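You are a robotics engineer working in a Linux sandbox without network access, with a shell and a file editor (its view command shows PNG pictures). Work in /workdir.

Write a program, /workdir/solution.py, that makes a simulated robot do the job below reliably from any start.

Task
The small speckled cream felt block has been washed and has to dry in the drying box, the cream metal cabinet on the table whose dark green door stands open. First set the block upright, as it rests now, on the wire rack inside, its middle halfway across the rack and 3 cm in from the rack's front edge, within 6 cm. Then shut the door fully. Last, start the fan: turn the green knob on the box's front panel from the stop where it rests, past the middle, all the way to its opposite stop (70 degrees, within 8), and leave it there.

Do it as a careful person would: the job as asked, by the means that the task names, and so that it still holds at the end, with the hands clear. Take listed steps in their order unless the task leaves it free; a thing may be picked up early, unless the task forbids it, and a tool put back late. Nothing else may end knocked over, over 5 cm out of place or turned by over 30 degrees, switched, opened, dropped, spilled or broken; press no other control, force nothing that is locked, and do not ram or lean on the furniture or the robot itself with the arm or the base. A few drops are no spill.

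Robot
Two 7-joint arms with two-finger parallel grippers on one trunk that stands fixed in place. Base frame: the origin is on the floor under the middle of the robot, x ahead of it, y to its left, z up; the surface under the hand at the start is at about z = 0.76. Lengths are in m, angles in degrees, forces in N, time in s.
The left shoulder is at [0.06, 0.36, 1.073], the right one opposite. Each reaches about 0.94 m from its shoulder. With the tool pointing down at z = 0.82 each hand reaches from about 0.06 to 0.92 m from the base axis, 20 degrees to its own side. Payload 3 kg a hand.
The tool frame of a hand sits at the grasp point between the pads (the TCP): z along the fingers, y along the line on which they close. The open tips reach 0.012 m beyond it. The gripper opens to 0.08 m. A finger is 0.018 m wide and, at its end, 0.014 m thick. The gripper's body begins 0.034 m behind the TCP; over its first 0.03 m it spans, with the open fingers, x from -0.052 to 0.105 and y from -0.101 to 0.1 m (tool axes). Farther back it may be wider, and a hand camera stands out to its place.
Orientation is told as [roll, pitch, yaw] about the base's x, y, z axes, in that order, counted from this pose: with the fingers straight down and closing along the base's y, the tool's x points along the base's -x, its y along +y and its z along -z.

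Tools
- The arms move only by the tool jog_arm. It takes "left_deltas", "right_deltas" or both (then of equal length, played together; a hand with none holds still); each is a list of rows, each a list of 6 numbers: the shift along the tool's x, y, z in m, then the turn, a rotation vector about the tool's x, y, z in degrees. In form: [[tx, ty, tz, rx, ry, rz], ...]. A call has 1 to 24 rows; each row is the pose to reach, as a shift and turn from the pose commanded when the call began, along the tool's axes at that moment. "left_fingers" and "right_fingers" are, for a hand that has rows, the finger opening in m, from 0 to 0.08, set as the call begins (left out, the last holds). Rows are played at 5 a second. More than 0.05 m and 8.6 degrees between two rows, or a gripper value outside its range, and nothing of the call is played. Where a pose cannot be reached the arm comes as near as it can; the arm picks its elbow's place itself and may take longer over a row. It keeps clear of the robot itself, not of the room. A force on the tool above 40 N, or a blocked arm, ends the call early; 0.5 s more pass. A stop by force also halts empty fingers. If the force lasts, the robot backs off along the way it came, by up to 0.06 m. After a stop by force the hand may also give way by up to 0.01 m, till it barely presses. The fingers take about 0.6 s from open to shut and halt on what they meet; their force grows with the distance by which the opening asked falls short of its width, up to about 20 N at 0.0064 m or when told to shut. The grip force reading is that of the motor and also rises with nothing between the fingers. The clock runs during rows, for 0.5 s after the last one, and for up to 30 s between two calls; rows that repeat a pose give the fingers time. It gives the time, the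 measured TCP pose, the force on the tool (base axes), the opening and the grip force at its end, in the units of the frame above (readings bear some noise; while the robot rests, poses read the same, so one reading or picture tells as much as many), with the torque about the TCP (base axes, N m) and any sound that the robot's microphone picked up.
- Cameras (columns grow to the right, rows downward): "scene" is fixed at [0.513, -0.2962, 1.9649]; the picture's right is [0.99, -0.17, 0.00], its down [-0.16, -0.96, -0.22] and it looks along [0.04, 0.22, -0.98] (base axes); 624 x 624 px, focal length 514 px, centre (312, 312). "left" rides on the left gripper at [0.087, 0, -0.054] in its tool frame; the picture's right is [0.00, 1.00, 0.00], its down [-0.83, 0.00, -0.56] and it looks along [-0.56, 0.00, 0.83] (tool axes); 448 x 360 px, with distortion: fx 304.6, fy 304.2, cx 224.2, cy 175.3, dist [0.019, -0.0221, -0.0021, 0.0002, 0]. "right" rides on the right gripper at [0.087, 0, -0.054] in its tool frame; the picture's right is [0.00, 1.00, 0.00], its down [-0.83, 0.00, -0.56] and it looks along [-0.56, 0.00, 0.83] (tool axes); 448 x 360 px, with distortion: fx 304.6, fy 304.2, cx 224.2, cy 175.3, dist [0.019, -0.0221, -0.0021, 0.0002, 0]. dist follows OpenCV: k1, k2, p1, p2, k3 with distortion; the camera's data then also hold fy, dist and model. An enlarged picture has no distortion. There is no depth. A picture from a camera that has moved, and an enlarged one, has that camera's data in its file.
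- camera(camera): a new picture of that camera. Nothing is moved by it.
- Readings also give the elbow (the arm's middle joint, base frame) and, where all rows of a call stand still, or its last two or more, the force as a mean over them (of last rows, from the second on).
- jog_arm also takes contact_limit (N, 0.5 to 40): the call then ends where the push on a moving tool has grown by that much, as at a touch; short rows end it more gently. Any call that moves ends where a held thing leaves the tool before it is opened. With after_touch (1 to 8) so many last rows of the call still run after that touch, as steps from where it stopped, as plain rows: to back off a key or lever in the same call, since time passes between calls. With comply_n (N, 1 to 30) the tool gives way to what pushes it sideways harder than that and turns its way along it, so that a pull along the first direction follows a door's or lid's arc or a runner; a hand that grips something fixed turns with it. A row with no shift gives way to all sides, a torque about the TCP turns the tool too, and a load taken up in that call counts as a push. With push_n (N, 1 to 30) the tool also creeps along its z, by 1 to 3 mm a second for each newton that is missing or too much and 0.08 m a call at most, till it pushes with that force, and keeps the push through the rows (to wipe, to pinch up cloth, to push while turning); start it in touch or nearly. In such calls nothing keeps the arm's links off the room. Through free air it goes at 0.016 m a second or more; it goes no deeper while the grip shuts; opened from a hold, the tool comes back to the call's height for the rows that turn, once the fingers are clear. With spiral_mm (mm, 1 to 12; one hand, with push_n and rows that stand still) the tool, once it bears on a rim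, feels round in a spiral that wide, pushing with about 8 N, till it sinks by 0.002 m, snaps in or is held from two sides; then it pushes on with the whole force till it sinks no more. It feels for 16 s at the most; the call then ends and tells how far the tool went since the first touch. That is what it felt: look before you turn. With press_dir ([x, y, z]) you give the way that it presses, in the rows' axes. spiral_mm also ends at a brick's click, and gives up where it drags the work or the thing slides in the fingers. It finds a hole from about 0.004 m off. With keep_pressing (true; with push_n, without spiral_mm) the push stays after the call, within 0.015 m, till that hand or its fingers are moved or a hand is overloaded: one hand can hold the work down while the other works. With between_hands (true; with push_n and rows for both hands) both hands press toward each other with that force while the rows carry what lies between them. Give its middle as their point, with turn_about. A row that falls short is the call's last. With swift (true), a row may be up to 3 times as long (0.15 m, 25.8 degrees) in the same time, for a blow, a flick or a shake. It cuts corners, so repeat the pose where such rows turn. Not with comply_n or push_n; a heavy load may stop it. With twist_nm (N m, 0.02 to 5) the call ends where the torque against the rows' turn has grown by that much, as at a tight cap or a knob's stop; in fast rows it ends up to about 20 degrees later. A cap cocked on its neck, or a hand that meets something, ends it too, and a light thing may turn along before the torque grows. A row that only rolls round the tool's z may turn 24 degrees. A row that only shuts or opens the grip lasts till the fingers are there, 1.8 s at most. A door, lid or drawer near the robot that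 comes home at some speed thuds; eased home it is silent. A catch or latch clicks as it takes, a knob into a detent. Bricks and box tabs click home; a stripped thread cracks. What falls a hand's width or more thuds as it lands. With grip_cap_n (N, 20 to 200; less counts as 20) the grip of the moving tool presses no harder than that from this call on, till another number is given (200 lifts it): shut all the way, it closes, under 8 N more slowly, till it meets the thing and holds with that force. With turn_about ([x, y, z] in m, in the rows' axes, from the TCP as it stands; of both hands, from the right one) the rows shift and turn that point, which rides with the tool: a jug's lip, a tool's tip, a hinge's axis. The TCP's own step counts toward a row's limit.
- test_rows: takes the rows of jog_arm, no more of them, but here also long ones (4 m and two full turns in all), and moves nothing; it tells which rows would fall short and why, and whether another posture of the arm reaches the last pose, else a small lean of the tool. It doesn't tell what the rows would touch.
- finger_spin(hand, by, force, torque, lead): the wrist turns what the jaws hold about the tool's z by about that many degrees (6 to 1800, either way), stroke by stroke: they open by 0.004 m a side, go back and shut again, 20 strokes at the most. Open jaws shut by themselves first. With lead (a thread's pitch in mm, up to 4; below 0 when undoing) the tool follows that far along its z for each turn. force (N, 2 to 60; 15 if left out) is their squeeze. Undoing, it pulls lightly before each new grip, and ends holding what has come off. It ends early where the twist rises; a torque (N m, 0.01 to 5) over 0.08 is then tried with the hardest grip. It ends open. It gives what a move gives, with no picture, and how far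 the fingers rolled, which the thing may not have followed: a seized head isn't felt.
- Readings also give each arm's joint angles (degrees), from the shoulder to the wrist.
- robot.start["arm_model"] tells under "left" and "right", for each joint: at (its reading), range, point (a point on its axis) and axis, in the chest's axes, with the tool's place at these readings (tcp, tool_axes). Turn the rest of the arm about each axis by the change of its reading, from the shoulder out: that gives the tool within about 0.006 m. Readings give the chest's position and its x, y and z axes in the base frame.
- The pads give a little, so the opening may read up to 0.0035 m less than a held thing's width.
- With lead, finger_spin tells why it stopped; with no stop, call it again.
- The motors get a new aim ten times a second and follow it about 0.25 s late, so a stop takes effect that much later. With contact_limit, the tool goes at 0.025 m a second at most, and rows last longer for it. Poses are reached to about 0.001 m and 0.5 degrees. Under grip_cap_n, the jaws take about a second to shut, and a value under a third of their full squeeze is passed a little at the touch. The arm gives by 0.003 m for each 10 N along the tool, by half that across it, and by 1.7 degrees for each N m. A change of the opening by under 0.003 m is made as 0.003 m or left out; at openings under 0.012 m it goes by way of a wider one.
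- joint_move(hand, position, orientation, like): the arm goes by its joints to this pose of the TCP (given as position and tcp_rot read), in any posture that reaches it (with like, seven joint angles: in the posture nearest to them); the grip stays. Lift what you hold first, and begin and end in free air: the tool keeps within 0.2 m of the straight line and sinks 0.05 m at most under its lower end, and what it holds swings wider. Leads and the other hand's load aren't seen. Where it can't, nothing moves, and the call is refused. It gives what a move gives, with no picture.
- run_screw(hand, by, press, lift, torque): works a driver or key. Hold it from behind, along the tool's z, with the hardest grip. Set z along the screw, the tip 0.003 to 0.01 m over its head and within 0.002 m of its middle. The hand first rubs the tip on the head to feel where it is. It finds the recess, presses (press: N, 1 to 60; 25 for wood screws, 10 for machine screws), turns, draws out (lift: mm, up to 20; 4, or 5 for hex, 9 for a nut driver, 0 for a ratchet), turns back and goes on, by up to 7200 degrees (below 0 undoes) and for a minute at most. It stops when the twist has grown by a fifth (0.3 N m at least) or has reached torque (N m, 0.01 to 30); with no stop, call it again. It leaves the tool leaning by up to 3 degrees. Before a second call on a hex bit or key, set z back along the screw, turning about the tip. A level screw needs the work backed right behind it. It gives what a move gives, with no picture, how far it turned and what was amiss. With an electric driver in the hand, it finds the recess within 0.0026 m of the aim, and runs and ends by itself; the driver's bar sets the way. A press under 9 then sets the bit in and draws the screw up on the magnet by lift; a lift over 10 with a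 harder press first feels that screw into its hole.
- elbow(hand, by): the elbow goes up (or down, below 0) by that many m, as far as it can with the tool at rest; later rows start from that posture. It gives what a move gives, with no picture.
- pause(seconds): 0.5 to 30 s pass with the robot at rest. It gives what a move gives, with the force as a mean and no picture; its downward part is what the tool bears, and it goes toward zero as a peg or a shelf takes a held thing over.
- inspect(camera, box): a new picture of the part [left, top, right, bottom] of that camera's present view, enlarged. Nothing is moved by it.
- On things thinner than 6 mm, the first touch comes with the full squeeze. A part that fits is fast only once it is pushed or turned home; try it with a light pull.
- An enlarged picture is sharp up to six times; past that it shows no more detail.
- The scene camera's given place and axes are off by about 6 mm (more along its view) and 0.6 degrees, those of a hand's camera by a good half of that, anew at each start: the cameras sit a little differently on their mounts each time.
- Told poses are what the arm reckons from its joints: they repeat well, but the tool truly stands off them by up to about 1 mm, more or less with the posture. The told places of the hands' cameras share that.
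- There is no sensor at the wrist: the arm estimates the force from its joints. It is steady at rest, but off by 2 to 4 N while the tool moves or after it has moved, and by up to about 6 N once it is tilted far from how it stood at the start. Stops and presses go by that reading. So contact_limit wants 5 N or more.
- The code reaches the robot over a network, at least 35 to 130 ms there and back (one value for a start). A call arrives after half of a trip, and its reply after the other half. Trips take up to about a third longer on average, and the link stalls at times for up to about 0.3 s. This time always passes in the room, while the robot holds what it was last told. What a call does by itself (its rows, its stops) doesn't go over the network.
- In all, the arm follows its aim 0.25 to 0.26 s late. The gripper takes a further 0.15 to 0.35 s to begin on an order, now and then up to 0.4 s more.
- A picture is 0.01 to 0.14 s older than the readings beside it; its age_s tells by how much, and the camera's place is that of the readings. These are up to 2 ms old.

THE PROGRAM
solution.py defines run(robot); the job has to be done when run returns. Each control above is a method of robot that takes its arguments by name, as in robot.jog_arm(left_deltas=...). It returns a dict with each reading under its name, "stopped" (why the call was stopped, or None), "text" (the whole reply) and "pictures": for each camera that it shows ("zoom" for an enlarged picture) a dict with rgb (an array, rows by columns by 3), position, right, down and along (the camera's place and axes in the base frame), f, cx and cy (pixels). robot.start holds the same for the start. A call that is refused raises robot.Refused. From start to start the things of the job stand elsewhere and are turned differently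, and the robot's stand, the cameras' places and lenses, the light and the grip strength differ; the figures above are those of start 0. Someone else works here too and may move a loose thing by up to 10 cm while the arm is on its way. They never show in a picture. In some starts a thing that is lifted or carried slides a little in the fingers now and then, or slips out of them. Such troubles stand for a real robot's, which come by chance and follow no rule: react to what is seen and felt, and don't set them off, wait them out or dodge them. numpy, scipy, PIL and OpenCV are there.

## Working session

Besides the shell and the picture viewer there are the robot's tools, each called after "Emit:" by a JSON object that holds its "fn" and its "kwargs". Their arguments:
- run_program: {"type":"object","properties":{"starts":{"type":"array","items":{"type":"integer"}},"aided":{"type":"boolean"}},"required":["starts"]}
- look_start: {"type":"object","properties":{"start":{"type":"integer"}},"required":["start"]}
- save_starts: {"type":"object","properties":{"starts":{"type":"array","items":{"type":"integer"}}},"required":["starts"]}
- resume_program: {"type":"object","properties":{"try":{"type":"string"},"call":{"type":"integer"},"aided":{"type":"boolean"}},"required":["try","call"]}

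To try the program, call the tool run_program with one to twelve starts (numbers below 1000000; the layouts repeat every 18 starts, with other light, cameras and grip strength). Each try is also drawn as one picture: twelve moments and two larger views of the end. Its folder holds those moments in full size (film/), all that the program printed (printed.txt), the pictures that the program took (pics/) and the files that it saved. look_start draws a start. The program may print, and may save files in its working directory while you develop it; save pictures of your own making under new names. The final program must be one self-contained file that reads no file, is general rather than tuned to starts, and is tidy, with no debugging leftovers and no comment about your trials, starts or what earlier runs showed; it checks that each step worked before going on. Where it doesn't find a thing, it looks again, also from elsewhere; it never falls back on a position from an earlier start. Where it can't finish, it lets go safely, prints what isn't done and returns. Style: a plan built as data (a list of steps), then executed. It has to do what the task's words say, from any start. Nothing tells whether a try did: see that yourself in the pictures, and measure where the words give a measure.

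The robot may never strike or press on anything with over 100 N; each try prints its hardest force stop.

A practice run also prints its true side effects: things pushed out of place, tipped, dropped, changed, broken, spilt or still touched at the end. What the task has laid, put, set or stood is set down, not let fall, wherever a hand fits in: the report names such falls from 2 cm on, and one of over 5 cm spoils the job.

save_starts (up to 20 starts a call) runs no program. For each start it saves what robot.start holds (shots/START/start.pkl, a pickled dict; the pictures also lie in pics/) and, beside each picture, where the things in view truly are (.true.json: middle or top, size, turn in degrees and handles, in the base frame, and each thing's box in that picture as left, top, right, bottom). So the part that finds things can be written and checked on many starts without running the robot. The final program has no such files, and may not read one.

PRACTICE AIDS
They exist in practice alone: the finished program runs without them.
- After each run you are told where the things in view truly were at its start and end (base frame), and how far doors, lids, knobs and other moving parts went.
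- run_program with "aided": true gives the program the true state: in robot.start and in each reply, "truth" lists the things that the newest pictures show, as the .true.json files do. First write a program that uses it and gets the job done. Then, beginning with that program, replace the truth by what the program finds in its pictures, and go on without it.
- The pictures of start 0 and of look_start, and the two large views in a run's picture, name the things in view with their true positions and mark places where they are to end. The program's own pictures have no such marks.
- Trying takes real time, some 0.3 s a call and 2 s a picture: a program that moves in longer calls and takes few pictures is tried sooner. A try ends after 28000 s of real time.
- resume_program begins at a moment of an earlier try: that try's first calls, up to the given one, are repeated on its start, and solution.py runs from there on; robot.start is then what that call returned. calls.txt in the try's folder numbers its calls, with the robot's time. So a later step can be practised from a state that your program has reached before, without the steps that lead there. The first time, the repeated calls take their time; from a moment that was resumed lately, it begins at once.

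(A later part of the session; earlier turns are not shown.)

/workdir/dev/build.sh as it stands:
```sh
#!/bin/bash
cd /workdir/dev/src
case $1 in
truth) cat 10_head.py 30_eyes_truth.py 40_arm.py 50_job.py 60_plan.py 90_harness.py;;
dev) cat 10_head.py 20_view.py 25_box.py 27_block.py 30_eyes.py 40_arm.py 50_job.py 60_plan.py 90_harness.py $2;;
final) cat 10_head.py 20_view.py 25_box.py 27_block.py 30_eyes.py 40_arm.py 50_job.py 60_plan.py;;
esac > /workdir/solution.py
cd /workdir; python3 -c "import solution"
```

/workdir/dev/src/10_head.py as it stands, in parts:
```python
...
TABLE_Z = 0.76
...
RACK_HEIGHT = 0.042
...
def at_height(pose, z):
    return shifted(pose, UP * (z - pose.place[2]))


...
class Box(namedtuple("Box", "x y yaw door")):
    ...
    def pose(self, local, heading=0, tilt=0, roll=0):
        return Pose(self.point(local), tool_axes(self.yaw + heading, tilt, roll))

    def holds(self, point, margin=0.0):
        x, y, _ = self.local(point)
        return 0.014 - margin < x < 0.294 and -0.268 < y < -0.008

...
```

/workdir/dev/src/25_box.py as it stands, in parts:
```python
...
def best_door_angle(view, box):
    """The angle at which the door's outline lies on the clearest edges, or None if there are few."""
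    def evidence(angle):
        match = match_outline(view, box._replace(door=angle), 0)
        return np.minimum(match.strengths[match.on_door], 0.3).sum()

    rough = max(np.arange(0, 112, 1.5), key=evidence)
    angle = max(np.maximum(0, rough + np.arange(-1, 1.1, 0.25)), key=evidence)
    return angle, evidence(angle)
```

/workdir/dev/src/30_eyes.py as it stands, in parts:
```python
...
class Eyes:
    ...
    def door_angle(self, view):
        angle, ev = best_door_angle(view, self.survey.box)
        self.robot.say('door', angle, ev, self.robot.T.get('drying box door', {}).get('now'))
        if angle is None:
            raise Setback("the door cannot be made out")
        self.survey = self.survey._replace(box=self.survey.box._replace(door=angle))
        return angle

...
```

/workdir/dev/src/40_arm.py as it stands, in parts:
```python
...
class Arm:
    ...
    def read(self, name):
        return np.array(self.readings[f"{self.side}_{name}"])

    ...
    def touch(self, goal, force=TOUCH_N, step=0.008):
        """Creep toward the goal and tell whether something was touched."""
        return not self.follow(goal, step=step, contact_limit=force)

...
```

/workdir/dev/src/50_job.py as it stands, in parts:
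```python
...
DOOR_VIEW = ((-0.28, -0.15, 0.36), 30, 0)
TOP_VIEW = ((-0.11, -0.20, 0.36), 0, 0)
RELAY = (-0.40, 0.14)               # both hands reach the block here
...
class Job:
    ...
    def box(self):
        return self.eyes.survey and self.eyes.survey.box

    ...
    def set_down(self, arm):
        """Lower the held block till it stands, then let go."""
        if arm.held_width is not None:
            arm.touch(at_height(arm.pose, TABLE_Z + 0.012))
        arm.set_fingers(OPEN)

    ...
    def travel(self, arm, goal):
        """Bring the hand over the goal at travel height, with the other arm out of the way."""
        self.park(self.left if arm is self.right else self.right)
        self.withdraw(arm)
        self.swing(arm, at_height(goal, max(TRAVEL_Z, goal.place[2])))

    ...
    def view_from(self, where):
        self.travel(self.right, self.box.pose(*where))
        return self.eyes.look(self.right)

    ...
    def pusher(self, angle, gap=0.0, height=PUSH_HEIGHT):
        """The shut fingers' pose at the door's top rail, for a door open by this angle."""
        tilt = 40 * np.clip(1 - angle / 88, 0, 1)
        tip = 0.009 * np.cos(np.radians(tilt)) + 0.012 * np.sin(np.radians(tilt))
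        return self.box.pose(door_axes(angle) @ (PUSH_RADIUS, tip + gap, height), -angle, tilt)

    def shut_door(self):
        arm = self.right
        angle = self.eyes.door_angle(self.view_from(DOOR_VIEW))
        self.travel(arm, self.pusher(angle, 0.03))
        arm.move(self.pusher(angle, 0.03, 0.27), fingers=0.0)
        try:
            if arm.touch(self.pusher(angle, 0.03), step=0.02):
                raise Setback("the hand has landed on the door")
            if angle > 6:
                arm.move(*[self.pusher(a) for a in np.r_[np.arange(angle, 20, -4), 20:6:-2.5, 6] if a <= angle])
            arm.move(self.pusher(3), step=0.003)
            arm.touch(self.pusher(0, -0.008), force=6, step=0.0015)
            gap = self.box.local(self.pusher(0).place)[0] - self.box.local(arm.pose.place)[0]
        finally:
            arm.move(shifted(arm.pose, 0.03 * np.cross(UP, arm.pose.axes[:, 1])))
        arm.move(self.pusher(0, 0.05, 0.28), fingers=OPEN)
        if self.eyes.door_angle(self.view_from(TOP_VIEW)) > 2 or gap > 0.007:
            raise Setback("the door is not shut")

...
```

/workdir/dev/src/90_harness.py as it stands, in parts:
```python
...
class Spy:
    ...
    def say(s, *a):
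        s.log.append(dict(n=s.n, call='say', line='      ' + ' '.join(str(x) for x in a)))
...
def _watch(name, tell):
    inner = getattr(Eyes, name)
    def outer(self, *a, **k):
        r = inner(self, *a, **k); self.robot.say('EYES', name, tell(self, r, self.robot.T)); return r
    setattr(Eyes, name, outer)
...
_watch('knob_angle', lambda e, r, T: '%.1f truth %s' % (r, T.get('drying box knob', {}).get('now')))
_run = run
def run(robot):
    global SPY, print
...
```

```bash
cd /workdir; grep -hE "^ +door" runs/012_start{26,37}/log.txt; tail -8 runs/012_start26/log.txt | cut -c1-260; tail -26 runs/012_start37/log.txt | cut -c1-200
```

```text
      door 59.5 18.95950094051986 58.8
      door 59.0 27.726196516254575 58.8
      door 28.75 25.15372822430507 28.6
      door 30.0 21.380330270778607 28.6
      door 10.5 24.70659217395078 10.4
      door 1.75 20.626281272246462 10.4
      door 59.0 19.30127520657969 58.8
      door 58.75 31.37688554989736 58.8
      door 29.25 24.463155731373583 28.9
      door 29.0 23.632333853856316 28.9
      door 11.0 26.20822548179206 10.8
      door 11.75 23.037680833617472 10.8
      door 6.0 20.19431643660126 5.9
      door 1.75 20.12566075654149 5.9
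      door 3.75 19.18185426036247 4.0
      door 1.25 19.419766558316823 4.0
      door 0.25 22.49010157452914 -0.0
      door 1.25 21.74004633003119 -0.0
      door 1.5 21.702275870380177 -0.0
      door 0.25 23.34486380056621 -0.0
      door 1.0 21.379509528131113 -0.0
      door 0.0 23.335811399793307 -0.0
      door 10.5 24.70659217395078 10.4
 40 swing:730<travel:756               joi t=74 r [ 0.57  -0.184  1.12 ] [ 13  -4   6 115   0  68 -11] F[0.9, -1.0, 0.6] op 0.0798 
 41 view_from:762                      camera {'camera': 'right'}
      door 1.75 20.626281272246462 10.4
 42 swing:730<travel:756               joi t=77 r [ 0.799 -0.253  1.089] [  8  20   0 103 -19  19  26] F[-0.7, -1.9, 0.6] op 0.0798 
 43                                    jog t=78 r [ 0.799 -0.252  1.03 ] [ 10  24  -4 106 -22  12  30] F[0.6, -2.0, 0.2] op 0.0000 
 44                                    jog t=80 r [ 0.799 -0.252  1.009] [ 12  26  -5 106 -24  10  32] F[0.8, -2.3, 3.1] op 0.0000 ['stopped in row 3 (right hand): the force on the tool changed by as muc']
 45                                    jog t=82 r [ 0.81  -0.252  1.002] [ 15  29  -9 103 -24  13  37] F[3.2, -3.5, 22.9] op 0.0000 
      door 1.5 21.702275870380177 -0.0
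 78 swing:730<travel:756               joi t=133 r [ 0.849 -0.303  1.09 ] [ 4 27  0 92 -9 21 13] F[0.1, -0.5, 1.2] op 0.0799 
 79 shut_door:1013                     jog t=134 r [ 0.849 -0.302  1.03 ] [  6  31  -2  95 -11  14  15] F[-0.8, -0.1, 2.1] op 0.0000 
 80 shut_door:1015                     jog t=136 r [ 0.849 -0.303  0.985] [  6  35  -2  96 -11  10  16] F[0.1, -1.7, 1.7] op 0.0000 
 81 shut_door:1019                     jog t=138 r [ 0.874 -0.302  0.985] [  6  40  -3  88 -11  14  17] F[-2.2, -1.5, 2.4] op 0.0000 
 82 shut_door:1020                     jog t=141 r [ 0.882 -0.303  0.986] [  4  41  -1  86 -10  14  14] F[-2.1, -1.5, 2.2] op 0.0000 ['stopped in row 9 (right hand): the force on the tool changed by a
 83 shut_door:1023                     jog t=142 r [ 0.851 -0.302  0.985] [  6  36  -3  96 -11  10  16] F[-2.4, -0.1, 2.7] op 0.0000 
 84 shut_door:1024                     jog t=143 r [ 0.836 -0.304  1.041] [  4  28   0  99 -10  13  13] F[0.0, 1.3, 1.7] op 0.0799 
 85 withdraw:745<travel:755            jog t=144 r [ 0.835 -0.304  1.09 ] [ 3 25  1 97 -9 18 12] F[-1.6, -0.2, 2.0] op 0.0799 
 86 swing:730<travel:756               joi t=146 r [ 0.789 -0.284  1.12 ] [ 6 37  1 58 -1 85  6] F[-0.9, -0.5, 0.0] op 0.0799 
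 87 view_from:762<shut_door:1025       camera {'camera': 'right'}
      door 0.25 23.34486380056621 -0.0
 88 swing:730<travel:756               joi t=149 r [ 0.619 -0.234  1.12 ] [ 11   3   2 108   0  70 -17] F[-0.1, -0.9, 2.4] op 0.0799 
 89 view_from:762<shut_door:1011       camera {'camera': 'right'}
      door 1.0 21.379509528131113 -0.0
 90 swing:730<travel:756               joi t=152 r [ 0.85  -0.303  1.09 ] [ 5 28 -1 92 -8 21 11] F[-2.4, -0.1, 1.9] op 0.0799 
 91 shut_door:1013                     jog t=153 r [ 0.851 -0.303  1.03 ] [ 6 32 -2 95 -9 14 13] F[-1.3, -1.1, 1.9] op 0.0000 
 92 shut_door:1015                     jog t=156 r [ 0.851 -0.303  0.984] [ 6 36 -3 96 -9  9 14] F[-1.8, -2.1, 2.5] op 0.0000 
 93 shut_door:1019                     jog t=158 r [ 0.874 -0.302  0.985] [ 7 40 -4 88 -9 14 15] F[-0.9, -1.0, 1.2] op 0.0000 
 94 shut_door:1020                     jog t=160 r [ 0.882 -0.302  0.985] [ 6 41 -2 86 -8 14 13] F[-1.6, -0.1, 1.2] op 0.0000 ['stopped in row 8 (right hand): the force on the tool changed by as muc']
 95 shut_door:1023                     jog t=161 r [ 0.852 -0.302  0.985] [ 7 36 -4 95 -9  9 14] F[-0.2, -0.9, 2.8] op 0.0000 
 96 shut_door:1024                     jog t=162 r [ 0.834 -0.304  1.04 ] [ 5 28 -2 99 -9 13 12] F[-0.4, 0.9, 2.0] op 0.0799 
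 97 withdraw:745<travel:755            jog t=163 r [ 0.835 -0.304  1.09 ] [ 5 25 -1 97 -8 19 10] F[0.9, -0.2, 0.7] op 0.0799 
 98 swing:730<travel:756               joi t=166 r [ 0.789 -0.284  1.12 ] [ 4 37  2 58 -2 85  7] F[-0.6, 0.4, -0.2] op 0.0799 
 99 view_from:762<shut_door:1025       camera {'camera': 'right'}
      door 0.0 23.335811399793307 -0.0
```

```bash
cd /workdir; python3 - <<'E'
p='/workdir/dev/src/25_box.py'; s=open(p).read()
s=s.replace("    return angle, evidence(angle)\n","    return angle if evidence(angle) > 14 else None\n")
open(p,'w').write(s)
p='/workdir/dev/src/30_eyes.py'; s=open(p).read()
s=s.replace('''        angle, ev = best_door_angle(view, self.survey.box)
        self.robot.say('door', angle, ev, self.robot.T.get('drying box door', {}).get('now'))
''','''        angle = best_door_angle(view, self.survey.box)
''')
open(p,'w').write(s)
p='/workdir/dev/src/90_harness.py'; s=open(p).read()
s=s.replace("_run = run\n","_watch('door_angle', lambda e, r, T: '%.1f truth %s' % (r, T.get('drying box door', {}).get('now')))\n_run = run\n")
open(p,'w').write(s)
p='/workdir/dev/src/50_job.py'; s=open(p).read()
s=s.replace('''        angle = self.eyes.door_angle(self.view_from(DOOR_VIEW))
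        self.travel(arm, self.pusher(angle, 0.03))''','''        angle = self.eyes.door_angle(self.view_from(DOOR_VIEW))
        if angle < 45:
            angle = self.eyes.door_angle(self.view_from(TOP_VIEW))
        self.travel(arm, self.pusher(angle, 0.03))''')
s=s.replace('''            arm.touch(self.pusher(0, -0.008), force=6, step=0.0015)
''','''            touched = arm.touch(self.pusher(0, -0.008), force=6, step=0.0015)
''').replace('''if self.eyes.door_angle(self.view_from(TOP_VIEW)) > 2 or gap > 0.007:''','''if not touched or gap > 0.007 or self.eyes.door_angle(self.view_from(TOP_VIEW)) > 2:''')
s=s.replace("TOP_VIEW = ((-0.11, -0.20, 0.36), 0, 0)","TOP_VIEW = ((-0.11, -0.20, 0.35), 0, 6)")
s=s.replace('''            arm.touch(at_height(arm.pose, TABLE_Z + 0.012))
''','''            arm.touch(at_height(arm.pose, TABLE_Z + RACK_HEIGHT * self.box.holds(arm.pose.place) + 0.011))
''')
open(p,'w').write(s)
E
dev/build.sh dev
```

```text
(no output)
```

Emit:
{"fn": "run_program", "kwargs": {"starts": [31,41,50,51,52,54,57,62], "aided": true}}

```text
start 31: the program ran to its end; ended at 159 s after 109 calls; force stops 0; side effects: none; picture: runs/013_start31/film.png
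truly, at the start (base frame, m): felt block middle [0.483, -0.038, 0.774], turned -173.0 degrees; drying box rack top [0.92, -0.52, 0.802], turned -90.0 degrees; drying box door middle [0.652, -0.392, 0.887], turned to 88.0 degrees (shut 0.0, open 110.0); drying box knob middle [0.794, -0.704, 0.84], turned to -35.0 degrees (shut -35.0, open 35.0); wooden plaque middle [0.595, -0.18, 0.768], turned -81.0 degrees; berry coaster middle [0.605, 0.005, 0.767], turned -10.0 degrees; blue flower coaster middle [0.57, 0.115, 0.767], turned -50.0 degrees; wax tin middle [0.75, -0.055, 0.77], turned -90.0 degrees; mixing cup middle [0.732, 0.058, 0.795], turned -90.0 degrees; sponge middle [0.75, -0.255, 0.776]; paint cup middle [0.72, 0.15, 0.79], turned -90.0 degrees
truly, at the end (base frame, m): felt block middle [0.862, -0.513, 0.816], turned -165.0 degrees; drying box door middle [0.801, -0.526, 0.887], turned to -0.0 degrees (shut 0.0, open 110.0); drying box knob middle [0.794, -0.704, 0.84], turned to 34.4 degrees (shut -35.0, open 35.0); drying box cord middle [0.772, -0.84, 0.791]; drying box plug middle [0.72, -0.898, 0.92], turned -180.0 degrees; drying box fan middle [1.061, -0.515, 0.895], turned to 86045.7 degrees (shut 0.0, open 360.0)
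truly, parts that move: drying box door turns from 0 (shut) to 110 (open) degrees: 88 at the start, -0 to 88 on the way, -0 at the end; drying box knob turns from -35 (shut) to 35 (open) degrees: -35 at the start, -35 to 34.4 on the way, 34.4 at the end; drying box fan turns from 0 (shut) to 360 (open) degrees: 0 at the start, 0 to 86045.7 on the way, 86045.7 at the end; press plate slides from 0 (shut) to 14 (open) mm: -0 at the start, -0 to -0 on the way, -0 at the end
[24] Could not bring the block to the box: the block has slipped out of the fingers.
[109] The block is on the rack, the door is shut and the knob is at its far stop.
calls 109 sim time 158.8 cpu 8

start 41: the program ran to its end; ended at 141 s after 87 calls; force stops 0; side effects: none; picture: runs/013_start41/film.png
truly, at the start (base frame, m): felt block middle [0.417, 0.081, 0.774], turned -66.0 degrees; drying box rack top [0.97, -0.17, 0.802], turned -90.0 degrees; drying box door middle [0.702, -0.042, 0.887], turned to 88.0 degrees (shut 0.0, open 110.0); drying box knob middle [0.844, -0.354, 0.84], turned to -35.0 degrees (shut -35.0, open 35.0); wooden plaque middle [0.645, 0.17, 0.768], turned -81.0 degrees; sponge middle [0.8, 0.095, 0.776]; berry coaster middle [0.655, 0.355, 0.767], turned -10.0 degrees; wax tin middle [0.8, 0.295, 0.77], turned -90.0 degrees
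truly, at the end (base frame, m): felt block middle [0.911, -0.164, 0.816], turned -75.0 degrees; drying box rack top [0.97, -0.17, 0.802], turned -90.0 degrees; drying box door middle [0.851, -0.176, 0.887], turned to -0.0 degrees (shut 0.0, open 110.0); drying box knob middle [0.844, -0.354, 0.84], turned to 34.6 degrees (shut -35.0, open 35.0); drying box cord middle [0.821, -0.49, 0.791]; drying box plug middle [0.77, -0.548, 0.92], turned 180.0 degrees; cork facing middle [0.42, 0.5, 0.761], turned -90.0 degrees; old plaque middle [0.42, 0.665, 0.769], turned -90.0 degrees; drying box fan middle [1.111, -0.165, 0.895], turned to 87124.5 degrees (shut 0.0, open 360.0)
truly, parts that move: drying box door turns from 0 (shut) to 110 (open) degrees: 88 at the start, -0 to 88 on the way, -0 at the end; drying box knob turns from -35 (shut) to 35 (open) degrees: -35 at the start, -35 to 34.6 on the way, 34.6 at the end; drying box fan turns from 0 (shut) to 360 (open) degrees: 0 at the start, 0 to 87124.5 on the way, 87124.5 at the end; press plate slides from 0 (shut) to 14 (open) mm: -0 at the start, -0 to -0 on the way, -0 at the end; press ram slides from 0 (shut) to 36 (open) mm: 0 at the start, 0 to 0 on the way, 0 at the end; press screw turns from 0 (shut) to 1620 (open) degrees: 0 at the start, 0 to 0 on the way, 0 at the end
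[87] The block is on the rack, the door is shut and the knob is at its far stop.
calls 87 sim time 140.7 cpu 7

start 50: the program ran to its end; ended at 146 s after 89 calls; force stops 0; side effects: none; picture: runs/013_start50/film.png
truly, at the start (base frame, m): felt block middle [0.394, 0.225, 0.774], turned -10.0 degrees; drying box rack top [1.02, -0.22, 0.802], turned -90.0 degrees; drying box door middle [0.752, -0.092, 0.887], turned to 88.0 degrees (shut 0.0, open 110.0); drying box knob middle [0.894, -0.404, 0.84], turned to -35.0 degrees (shut -35.0, open 35.0)
truly, at the end (base frame, m): felt block middle [0.957, -0.212, 0.816], turned 15.0 degrees; drying box rack top [1.02, -0.22, 0.802], turned -90.0 degrees; drying box door middle [0.901, -0.226, 0.887], turned to 0.0 degrees (shut 0.0, open 110.0); drying box knob middle [0.894, -0.404, 0.84], turned to 34.8 degrees (shut -35.0, open 35.0); drying box cord middle [0.872, -0.54, 0.791]; drying box plug middle [0.82, -0.598, 0.92], turned -180.0 degrees; old plaque middle [0.47, 0.615, 0.769], turned -90.0 degrees; cork facing middle [0.47, 0.45, 0.761], turned -90.0 degrees; drying box fan middle [1.161, -0.215, 0.895], turned to 93435.9 degrees (shut 0.0, open 360.0)
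truly, parts that move: drying box door turns from 0 (shut) to 110 (open) degrees: 88 at the start, -0 to 88 on the way, 0 at the end; drying box knob turns from -35 (shut) to 35 (open) degrees: -35 at the start, -35 to 34.8 on the way, 34.8 at the end; drying box fan turns from 0 (shut) to 360 (open) degrees: 0 at the start, 0 to 93435.9 on the way, 93435.9 at the end; press plate slides from 0 (shut) to 14 (open) mm: -0 at the start, -0 to -0 on the way, -0 at the end; press screw turns from 0 (shut) to 1620 (open) degrees: 0 at the start, 0 to 0 on the way, 0 at the end
[89] The block is on the rack, the door is shut and the knob is at its far stop.
calls 89 sim time 145.5 cpu 7

start 51: the program ran to its end; ended at 144 s after 89 calls; force stops 0; side effects: none; picture: runs/013_start51/film.png
truly, at the start (base frame, m): felt block middle [0.364, 0.315, 0.774], turned -47.0 degrees; drying box rack top [0.97, -0.17, 0.802], turned -90.0 degrees; drying box door middle [0.702, -0.042, 0.887], turned to 88.0 degrees (shut 0.0, open 110.0); drying box knob middle [0.844, -0.354, 0.84], turned to -35.0 degrees (shut -35.0, open 35.0); drying box plug middle [0.77, -0.548, 0.92], turned 180.0 degrees; wooden plaque middle [0.645, 0.17, 0.768], turned -81.0 degrees; sponge middle [0.8, 0.095, 0.776]; wax tin middle [0.8, 0.295, 0.77], turned -90.0 degrees; berry coaster middle [0.655, 0.355, 0.767], turned -10.0 degrees; drying box cord middle [0.821, -0.49, 0.791]; mixing cup middle [0.782, 0.408, 0.795], turned -90.0 degrees
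truly, at the end (base frame, m): felt block middle [0.91, -0.164, 0.816], turned -76.0 degrees; drying box rack top [0.97, -0.17, 0.802], turned -90.0 degrees; drying box door middle [0.851, -0.176, 0.887], turned to -0.0 degrees (shut 0.0, open 110.0); drying box knob middle [0.844, -0.354, 0.84], turned to 34.8 degrees (shut -35.0, open 35.0); drying box cord middle [0.821, -0.49, 0.791]; drying box plug middle [0.77, -0.548, 0.92], turned 180.0 degrees; cork facing middle [0.42, 0.5, 0.761], turned -90.0 degrees; old plaque middle [0.42, 0.665, 0.769], turned -90.0 degrees; drying box fan middle [1.111, -0.165, 0.895], turned to 88203.3 degrees (shut 0.0, open 360.0)
truly, parts that move: drying box door turns from 0 (shut) to 110 (open) degrees: 88 at the start, -0 to 88 on the way, -0 at the end; drying box knob turns from -35 (shut) to 35 (open) degrees: -35 at the start, -35 to 34.8 on the way, 34.8 at the end; drying box fan turns from 0 (shut) to 360 (open) degrees: 0 at the start, 0 to 88203.3 on the way, 88203.3 at the end; press plate slides from 0 (shut) to 14 (open) mm: -0 at the start, -0 to -0 on the way, -0 at the end; press ram slides from 0 (shut) to 36 (open) mm: 0 at the start, 0 to 0 on the way, 0 at the end
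[89] The block is on the rack, the door is shut and the knob is at its far stop.
calls 89 sim time 143.5 cpu 7

start 52: the program ran to its end; ended at 163 s after 105 calls; force stops 0; side effects: none; picture: runs/013_start52/film.png
truly, at the start (base frame, m): felt block middle [0.434, 0.111, 0.774], turned 134.0 degrees; drying box rack top [0.97, -0.27, 0.802], turned -90.0 degrees; drying box door middle [0.702, -0.142, 0.887], turned to 88.0 degrees (shut 0.0, open 110.0); drying box knob middle [0.844, -0.454, 0.84], turned to -35.0 degrees (shut -35.0, open 35.0); wooden plaque middle [0.645, 0.07, 0.768], turned -81.0 degrees; berry coaster middle [0.655, 0.255, 0.767], turned -10.0 degrees; sponge middle [0.8, -0.005, 0.776]; blue flower coaster middle [0.62, 0.365, 0.767], turned -50.0 degrees; wax tin middle [0.8, 0.195, 0.77], turned -90.0 degrees
truly, at the end (base frame, m): felt block middle [0.914, -0.264, 0.816], turned -166.0 degrees; drying box door middle [0.851, -0.276, 0.887], turned to -0.0 degrees (shut 0.0, open 110.0); drying box knob middle [0.844, -0.454, 0.84], turned to 34.8 degrees (shut -35.0, open 35.0); drying box cord middle [0.822, -0.59, 0.791]; drying box plug middle [0.77, -0.648, 0.92], turned -180.0 degrees; drying box fan middle [1.111, -0.265, 0.895], turned to 89659.8 degrees (shut 0.0, open 360.0)
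truly, parts that move: drying box door turns from 0 (shut) to 110 (open) degrees: 88 at the start, -0 to 88 on the way, -0 at the end; drying box knob turns from -35 (shut) to 35 (open) degrees: -35 at the start, -35 to 34.8 on the way, 34.8 at the end; drying box fan turns from 0 (shut) to 360 (open) degrees: 0 at the start, 0 to 89659.8 on the way, 89659.8 at the end; press plate slides from 0 (shut) to 14 (open) mm: -0 at the start, -0 to -0 on the way, -0 at the end; press ram slides from 0 (shut) to 36 (open) mm: 0 at the start, 0 to 0 on the way, 0 at the end; press screw turns from 0 (shut) to 1620 (open) degrees: 0 at the start, 0 to 0 on the way, 0 at the end
[22] Could not bring the block to the box: the block has slipped out of the fingers.
[105] The block is on the rack, the door is shut and the knob is at its far stop.
calls 105 sim time 162.9 cpu 8

start 54: the program ran to its end; ended at 170 s after 108 calls; force stops 0; side effects: none; picture: runs/013_start54/film.png
truly, at the start (base frame, m): felt block middle [0.393, 0.249, 0.774], turned -85.0 degrees; drying box rack top [1.02, -0.22, 0.802], turned -90.0 degrees; drying box door middle [0.752, -0.092, 0.887], turned to 88.0 degrees (shut 0.0, open 110.0); drying box knob middle [0.894, -0.404, 0.84], turned to -35.0 degrees (shut -35.0, open 35.0); wooden plaque middle [0.695, 0.12, 0.768], turned -81.0 degrees; berry coaster middle [0.705, 0.305, 0.767], turned -10.0 degrees; sponge middle [0.85, 0.045, 0.776]; wax tin middle [0.85, 0.245, 0.77], turned -90.0 degrees; mixing cup middle [0.832, 0.358, 0.795], turned -90.0 degrees; blue flower coaster middle [0.67, 0.415, 0.767], turned -50.0 degrees
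truly, at the end (base frame, m): felt block middle [0.962, -0.214, 0.816], turned -75.0 degrees; drying box rack top [1.02, -0.22, 0.802], turned -90.0 degrees; drying box door middle [0.901, -0.226, 0.887], turned to -0.0 degrees (shut 0.0, open 110.0); drying box knob middle [0.894, -0.404, 0.84], turned to 34.8 degrees (shut -35.0, open 35.0); drying box cord middle [0.871, -0.54, 0.791]; drying box plug middle [0.82, -0.598, 0.92], turned 180.0 degrees; old plaque middle [0.47, 0.615, 0.769], turned -90.0 degrees; cork facing middle [0.47, 0.45, 0.761], turned -90.0 degrees; drying box fan middle [1.161, -0.215, 0.895], turned to 100503.1 degrees (shut 0.0, open 360.0)
truly, parts that move: drying box door turns from 0 (shut) to 110 (open) degrees: 88 at the start, -0 to 88 on the way, -0 at the end; drying box knob turns from -35 (shut) to 35 (open) degrees: -35 at the start, -35 to 34.8 on the way, 34.8 at the end; press plate slides from 0 (shut) to 14 (open) mm: -0 at the start, -0 to -0 on the way, -0 at the end; press ram slides from 0 (shut) to 36 (open) mm: 0 at the start, 0 to 0 on the way, 0 at the end; press screw turns from 0 (shut) to 1620 (open) degrees: 0 at the start, 0 to 0 on the way, 0 at the end; drying box fan turns from 0 (shut) to 360 (open) degrees: 0 at the start, 0 to 100503 on the way, 100503 at the end
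[47] Could not set the block on the rack: the block has slid in the fingers.
[58] Could not set the block on the rack: the block has slid in the fingers.
[68] Could not set the block on the rack: the right hand has fallen short.
[108] The block is on the rack, the door is shut and the knob is at its far stop.
calls 108 sim time 170.4 cpu 8

start 57: the program ran to its end; ended at 160 s after 106 calls; force stops 0; side effects: none; picture: runs/013_start57/film.png
truly, at the start (base frame, m): felt block middle [0.266, 0.102, 0.774], turned -25.0 degrees; drying box door middle [0.602, -0.142, 0.887], turned to 88.0 degrees (shut 0.0, open 110.0); drying box knob middle [0.744, -0.454, 0.84], turned to -35.0 degrees (shut -35.0, open 35.0); wooden plaque middle [0.545, 0.07, 0.768], turned -81.0 degrees; drying box plug middle [0.67, -0.648, 0.92], turned -180.0 degrees; sponge middle [0.7, -0.005, 0.776]; berry coaster middle [0.555, 0.255, 0.767], turned -10.0 degrees; wax tin middle [0.7, 0.195, 0.77], turned -90.0 degrees; drying box cord middle [0.722, -0.59, 0.791]; mixing cup middle [0.682, 0.308, 0.795], turned -90.0 degrees; blue flower coaster middle [0.52, 0.365, 0.767], turned -50.0 degrees
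truly, at the end (base frame, m): felt block middle [0.816, -0.267, 0.816], turned 14.0 degrees; drying box rack top [0.87, -0.27, 0.802], turned -90.0 degrees; drying box door middle [0.751, -0.276, 0.887], turned to -0.0 degrees (shut 0.0, open 110.0); drying box knob middle [0.744, -0.454, 0.84], turned to 34.5 degrees (shut -35.0, open 35.0); drying box cord middle [0.722, -0.59, 0.791]; drying box plug middle [0.67, -0.648, 0.92], turned -180.0 degrees; old plaque middle [0.32, 0.565, 0.769], turned -90.0 degrees; plain coaster middle [0.545, 0.49, 0.767], turned -90.0 degrees; cork facing middle [0.32, 0.4, 0.761], turned -90.0 degrees; 34 mm flat brush middle [0.428, 0.702, 0.774], turned -155.0 degrees; drying box fan middle [1.011, -0.265, 0.895], turned to 86477.2 degrees (shut 0.0, open 360.0); blue flower coaster middle [0.52, 0.365, 0.767], turned -50.0 degrees
truly, parts that move: drying box door turns from 0 (shut) to 110 (open) degrees: 88 at the start, -0 to 88 on the way, -0 at the end; drying box knob turns from -35 (shut) to 35 (open) degrees: -35 at the start, -35 to 34.5 on the way, 34.5 at the end; drying box fan turns from 0 (shut) to 360 (open) degrees: 0 at the start, 0 to 86477.2 on the way, 86477.2 at the end; press plate slides from 0 (shut) to 14 (open) mm: -0 at the start, -0 to -0 on the way, -0 at the end; press screw turns from 0 (shut) to 1620 (open) degrees: 0 at the start, 0 to 0 on the way, 0 at the end
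[23] Could not bring the block to the box: the block has slipped out of the fingers.
[106] The block is on the rack, the door is shut and the knob is at its far stop.
calls 106 sim time 159.9 cpu 8

start 62: the program ran to its end; ended at 181 s after 123 calls; force stops 0; side effects: none; picture: runs/013_start62/film.png
truly, at the start (base frame, m): felt block middle [0.423, 0.344, 0.774], turned -148.0 degrees; drying box rack top [0.97, -0.17, 0.802], turned -90.0 degrees; drying box door middle [0.702, -0.042, 0.887], turned to 88.0 degrees (shut 0.0, open 110.0); drying box knob middle [0.844, -0.354, 0.84], turned to -35.0 degrees (shut -35.0, open 35.0); drying box plug middle [0.77, -0.548, 0.92], turned -180.0 degrees; wooden plaque middle [0.645, 0.17, 0.768], turned -81.0 degrees; berry coaster middle [0.655, 0.355, 0.767], turned -10.0 degrees; sponge middle [0.8, 0.095, 0.776]; wax tin middle [0.8, 0.295, 0.77], turned -90.0 degrees; blue flower coaster middle [0.62, 0.465, 0.767], turned -50.0 degrees; drying box cord middle [0.822, -0.49, 0.791]
truly, at the end (base frame, m): felt block middle [0.914, -0.164, 0.816], turned -165.0 degrees; drying box rack top [0.97, -0.17, 0.802], turned -90.0 degrees; drying box door middle [0.851, -0.176, 0.887], turned to -0.0 degrees (shut 0.0, open 110.0); drying box knob middle [0.844, -0.354, 0.84], turned to 33.6 degrees (shut -35.0, open 35.0); drying box cord middle [0.822, -0.49, 0.791]; drying box plug middle [0.77, -0.548, 0.92], turned -180.0 degrees; cork facing middle [0.42, 0.5, 0.761], turned -90.0 degrees; old plaque middle [0.42, 0.665, 0.769], turned -90.0 degrees; drying box fan middle [1.111, -0.165, 0.895], turned to 87825.7 degrees (shut 0.0, open 360.0)
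truly, parts that move: drying box door turns from 0 (shut) to 110 (open) degrees: 88 at the start, -0 to 88 on the way, -0 at the end; drying box knob turns from -35 (shut) to 35 (open) degrees: -35 at the start, -35 to 33.6 on the way, 33.6 at the end; drying box fan turns from 0 (shut) to 360 (open) degrees: 0 at the start, 0 to 87825.7 on the way, 87825.7 at the end; press plate slides from 0 (shut) to 14 (open) mm: -0 at the start, -0 to -0 on the way, -0 at the end; press ram slides from 0 (shut) to 36 (open) mm: 0 at the start, 0 to 0 on the way, 0 at the end; press screw turns from 0 (shut) to 1620 (open) degrees: 0 at the start, 0 to 0 on the way, 0 at the end
[41] Could not bring the block to the box: the block has slipped out of the fingers.
[63] Could not bring the block to the box: the block has slipped out of the fingers.
[123] The block is on the rack, the door is shut and the knob is at its far stop.
calls 123 sim time 180.5 cpu 9
```

```bash
cd /workdir; ls; ls dev dev/src; wc -l dev/src/*.py; cat dev/build.sh
```

```text
dev
pics
runs
shots
solution.py
start0
tab.py
dev:
aid1.py
base.py
build.sh
cal.py
chk.py
coll.py
data.py
feat.py
kin.py
lab.py
lib1.py
mont.py
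src
t1.py
t2.py
t3.py
t4.py
t5.py
t6.py
v1.py
v2.py
v3.py
v4.py
v5.py
v6.py
v7.py
v8.py
v9.py
vis.py
x_door.py

dev/src:
10_head.py
20_view.py
25_box.py
27_block.py
30_eyes.py
30_eyes_truth.py
40_arm.py
50_job.py
60_plan.py
90_harness.py
  146 dev/src/10_head.py
   60 dev/src/20_view.py
  159 dev/src/25_box.py
   81 dev/src/27_block.py
   98 dev/src/30_eyes.py
   28 dev/src/30_eyes_truth.py
  116 dev/src/40_arm.py
  436 dev/src/50_job.py
   42 dev/src/60_plan.py
   64 dev/src/90_harness.py
 1230 total
#!/bin/bash
cd /workdir/dev/src
case $1 in
truth) cat 10_head.py 30_eyes_truth.py 40_arm.py 50_job.py 60_plan.py 90_harness.py;;
dev) cat 10_head.py 20_view.py 25_box.py 27_block.py 30_eyes.py 40_arm.py 50_job.py 60_plan.py 90_harness.py $2;;
final) cat 10_head.py 20_view.py 25_box.py 27_block.py 30_eyes.py 40_arm.py 50_job.py 60_plan.py;;
esac > /workdir/solution.py
cd /workdir; python3 -c "import solution"
```

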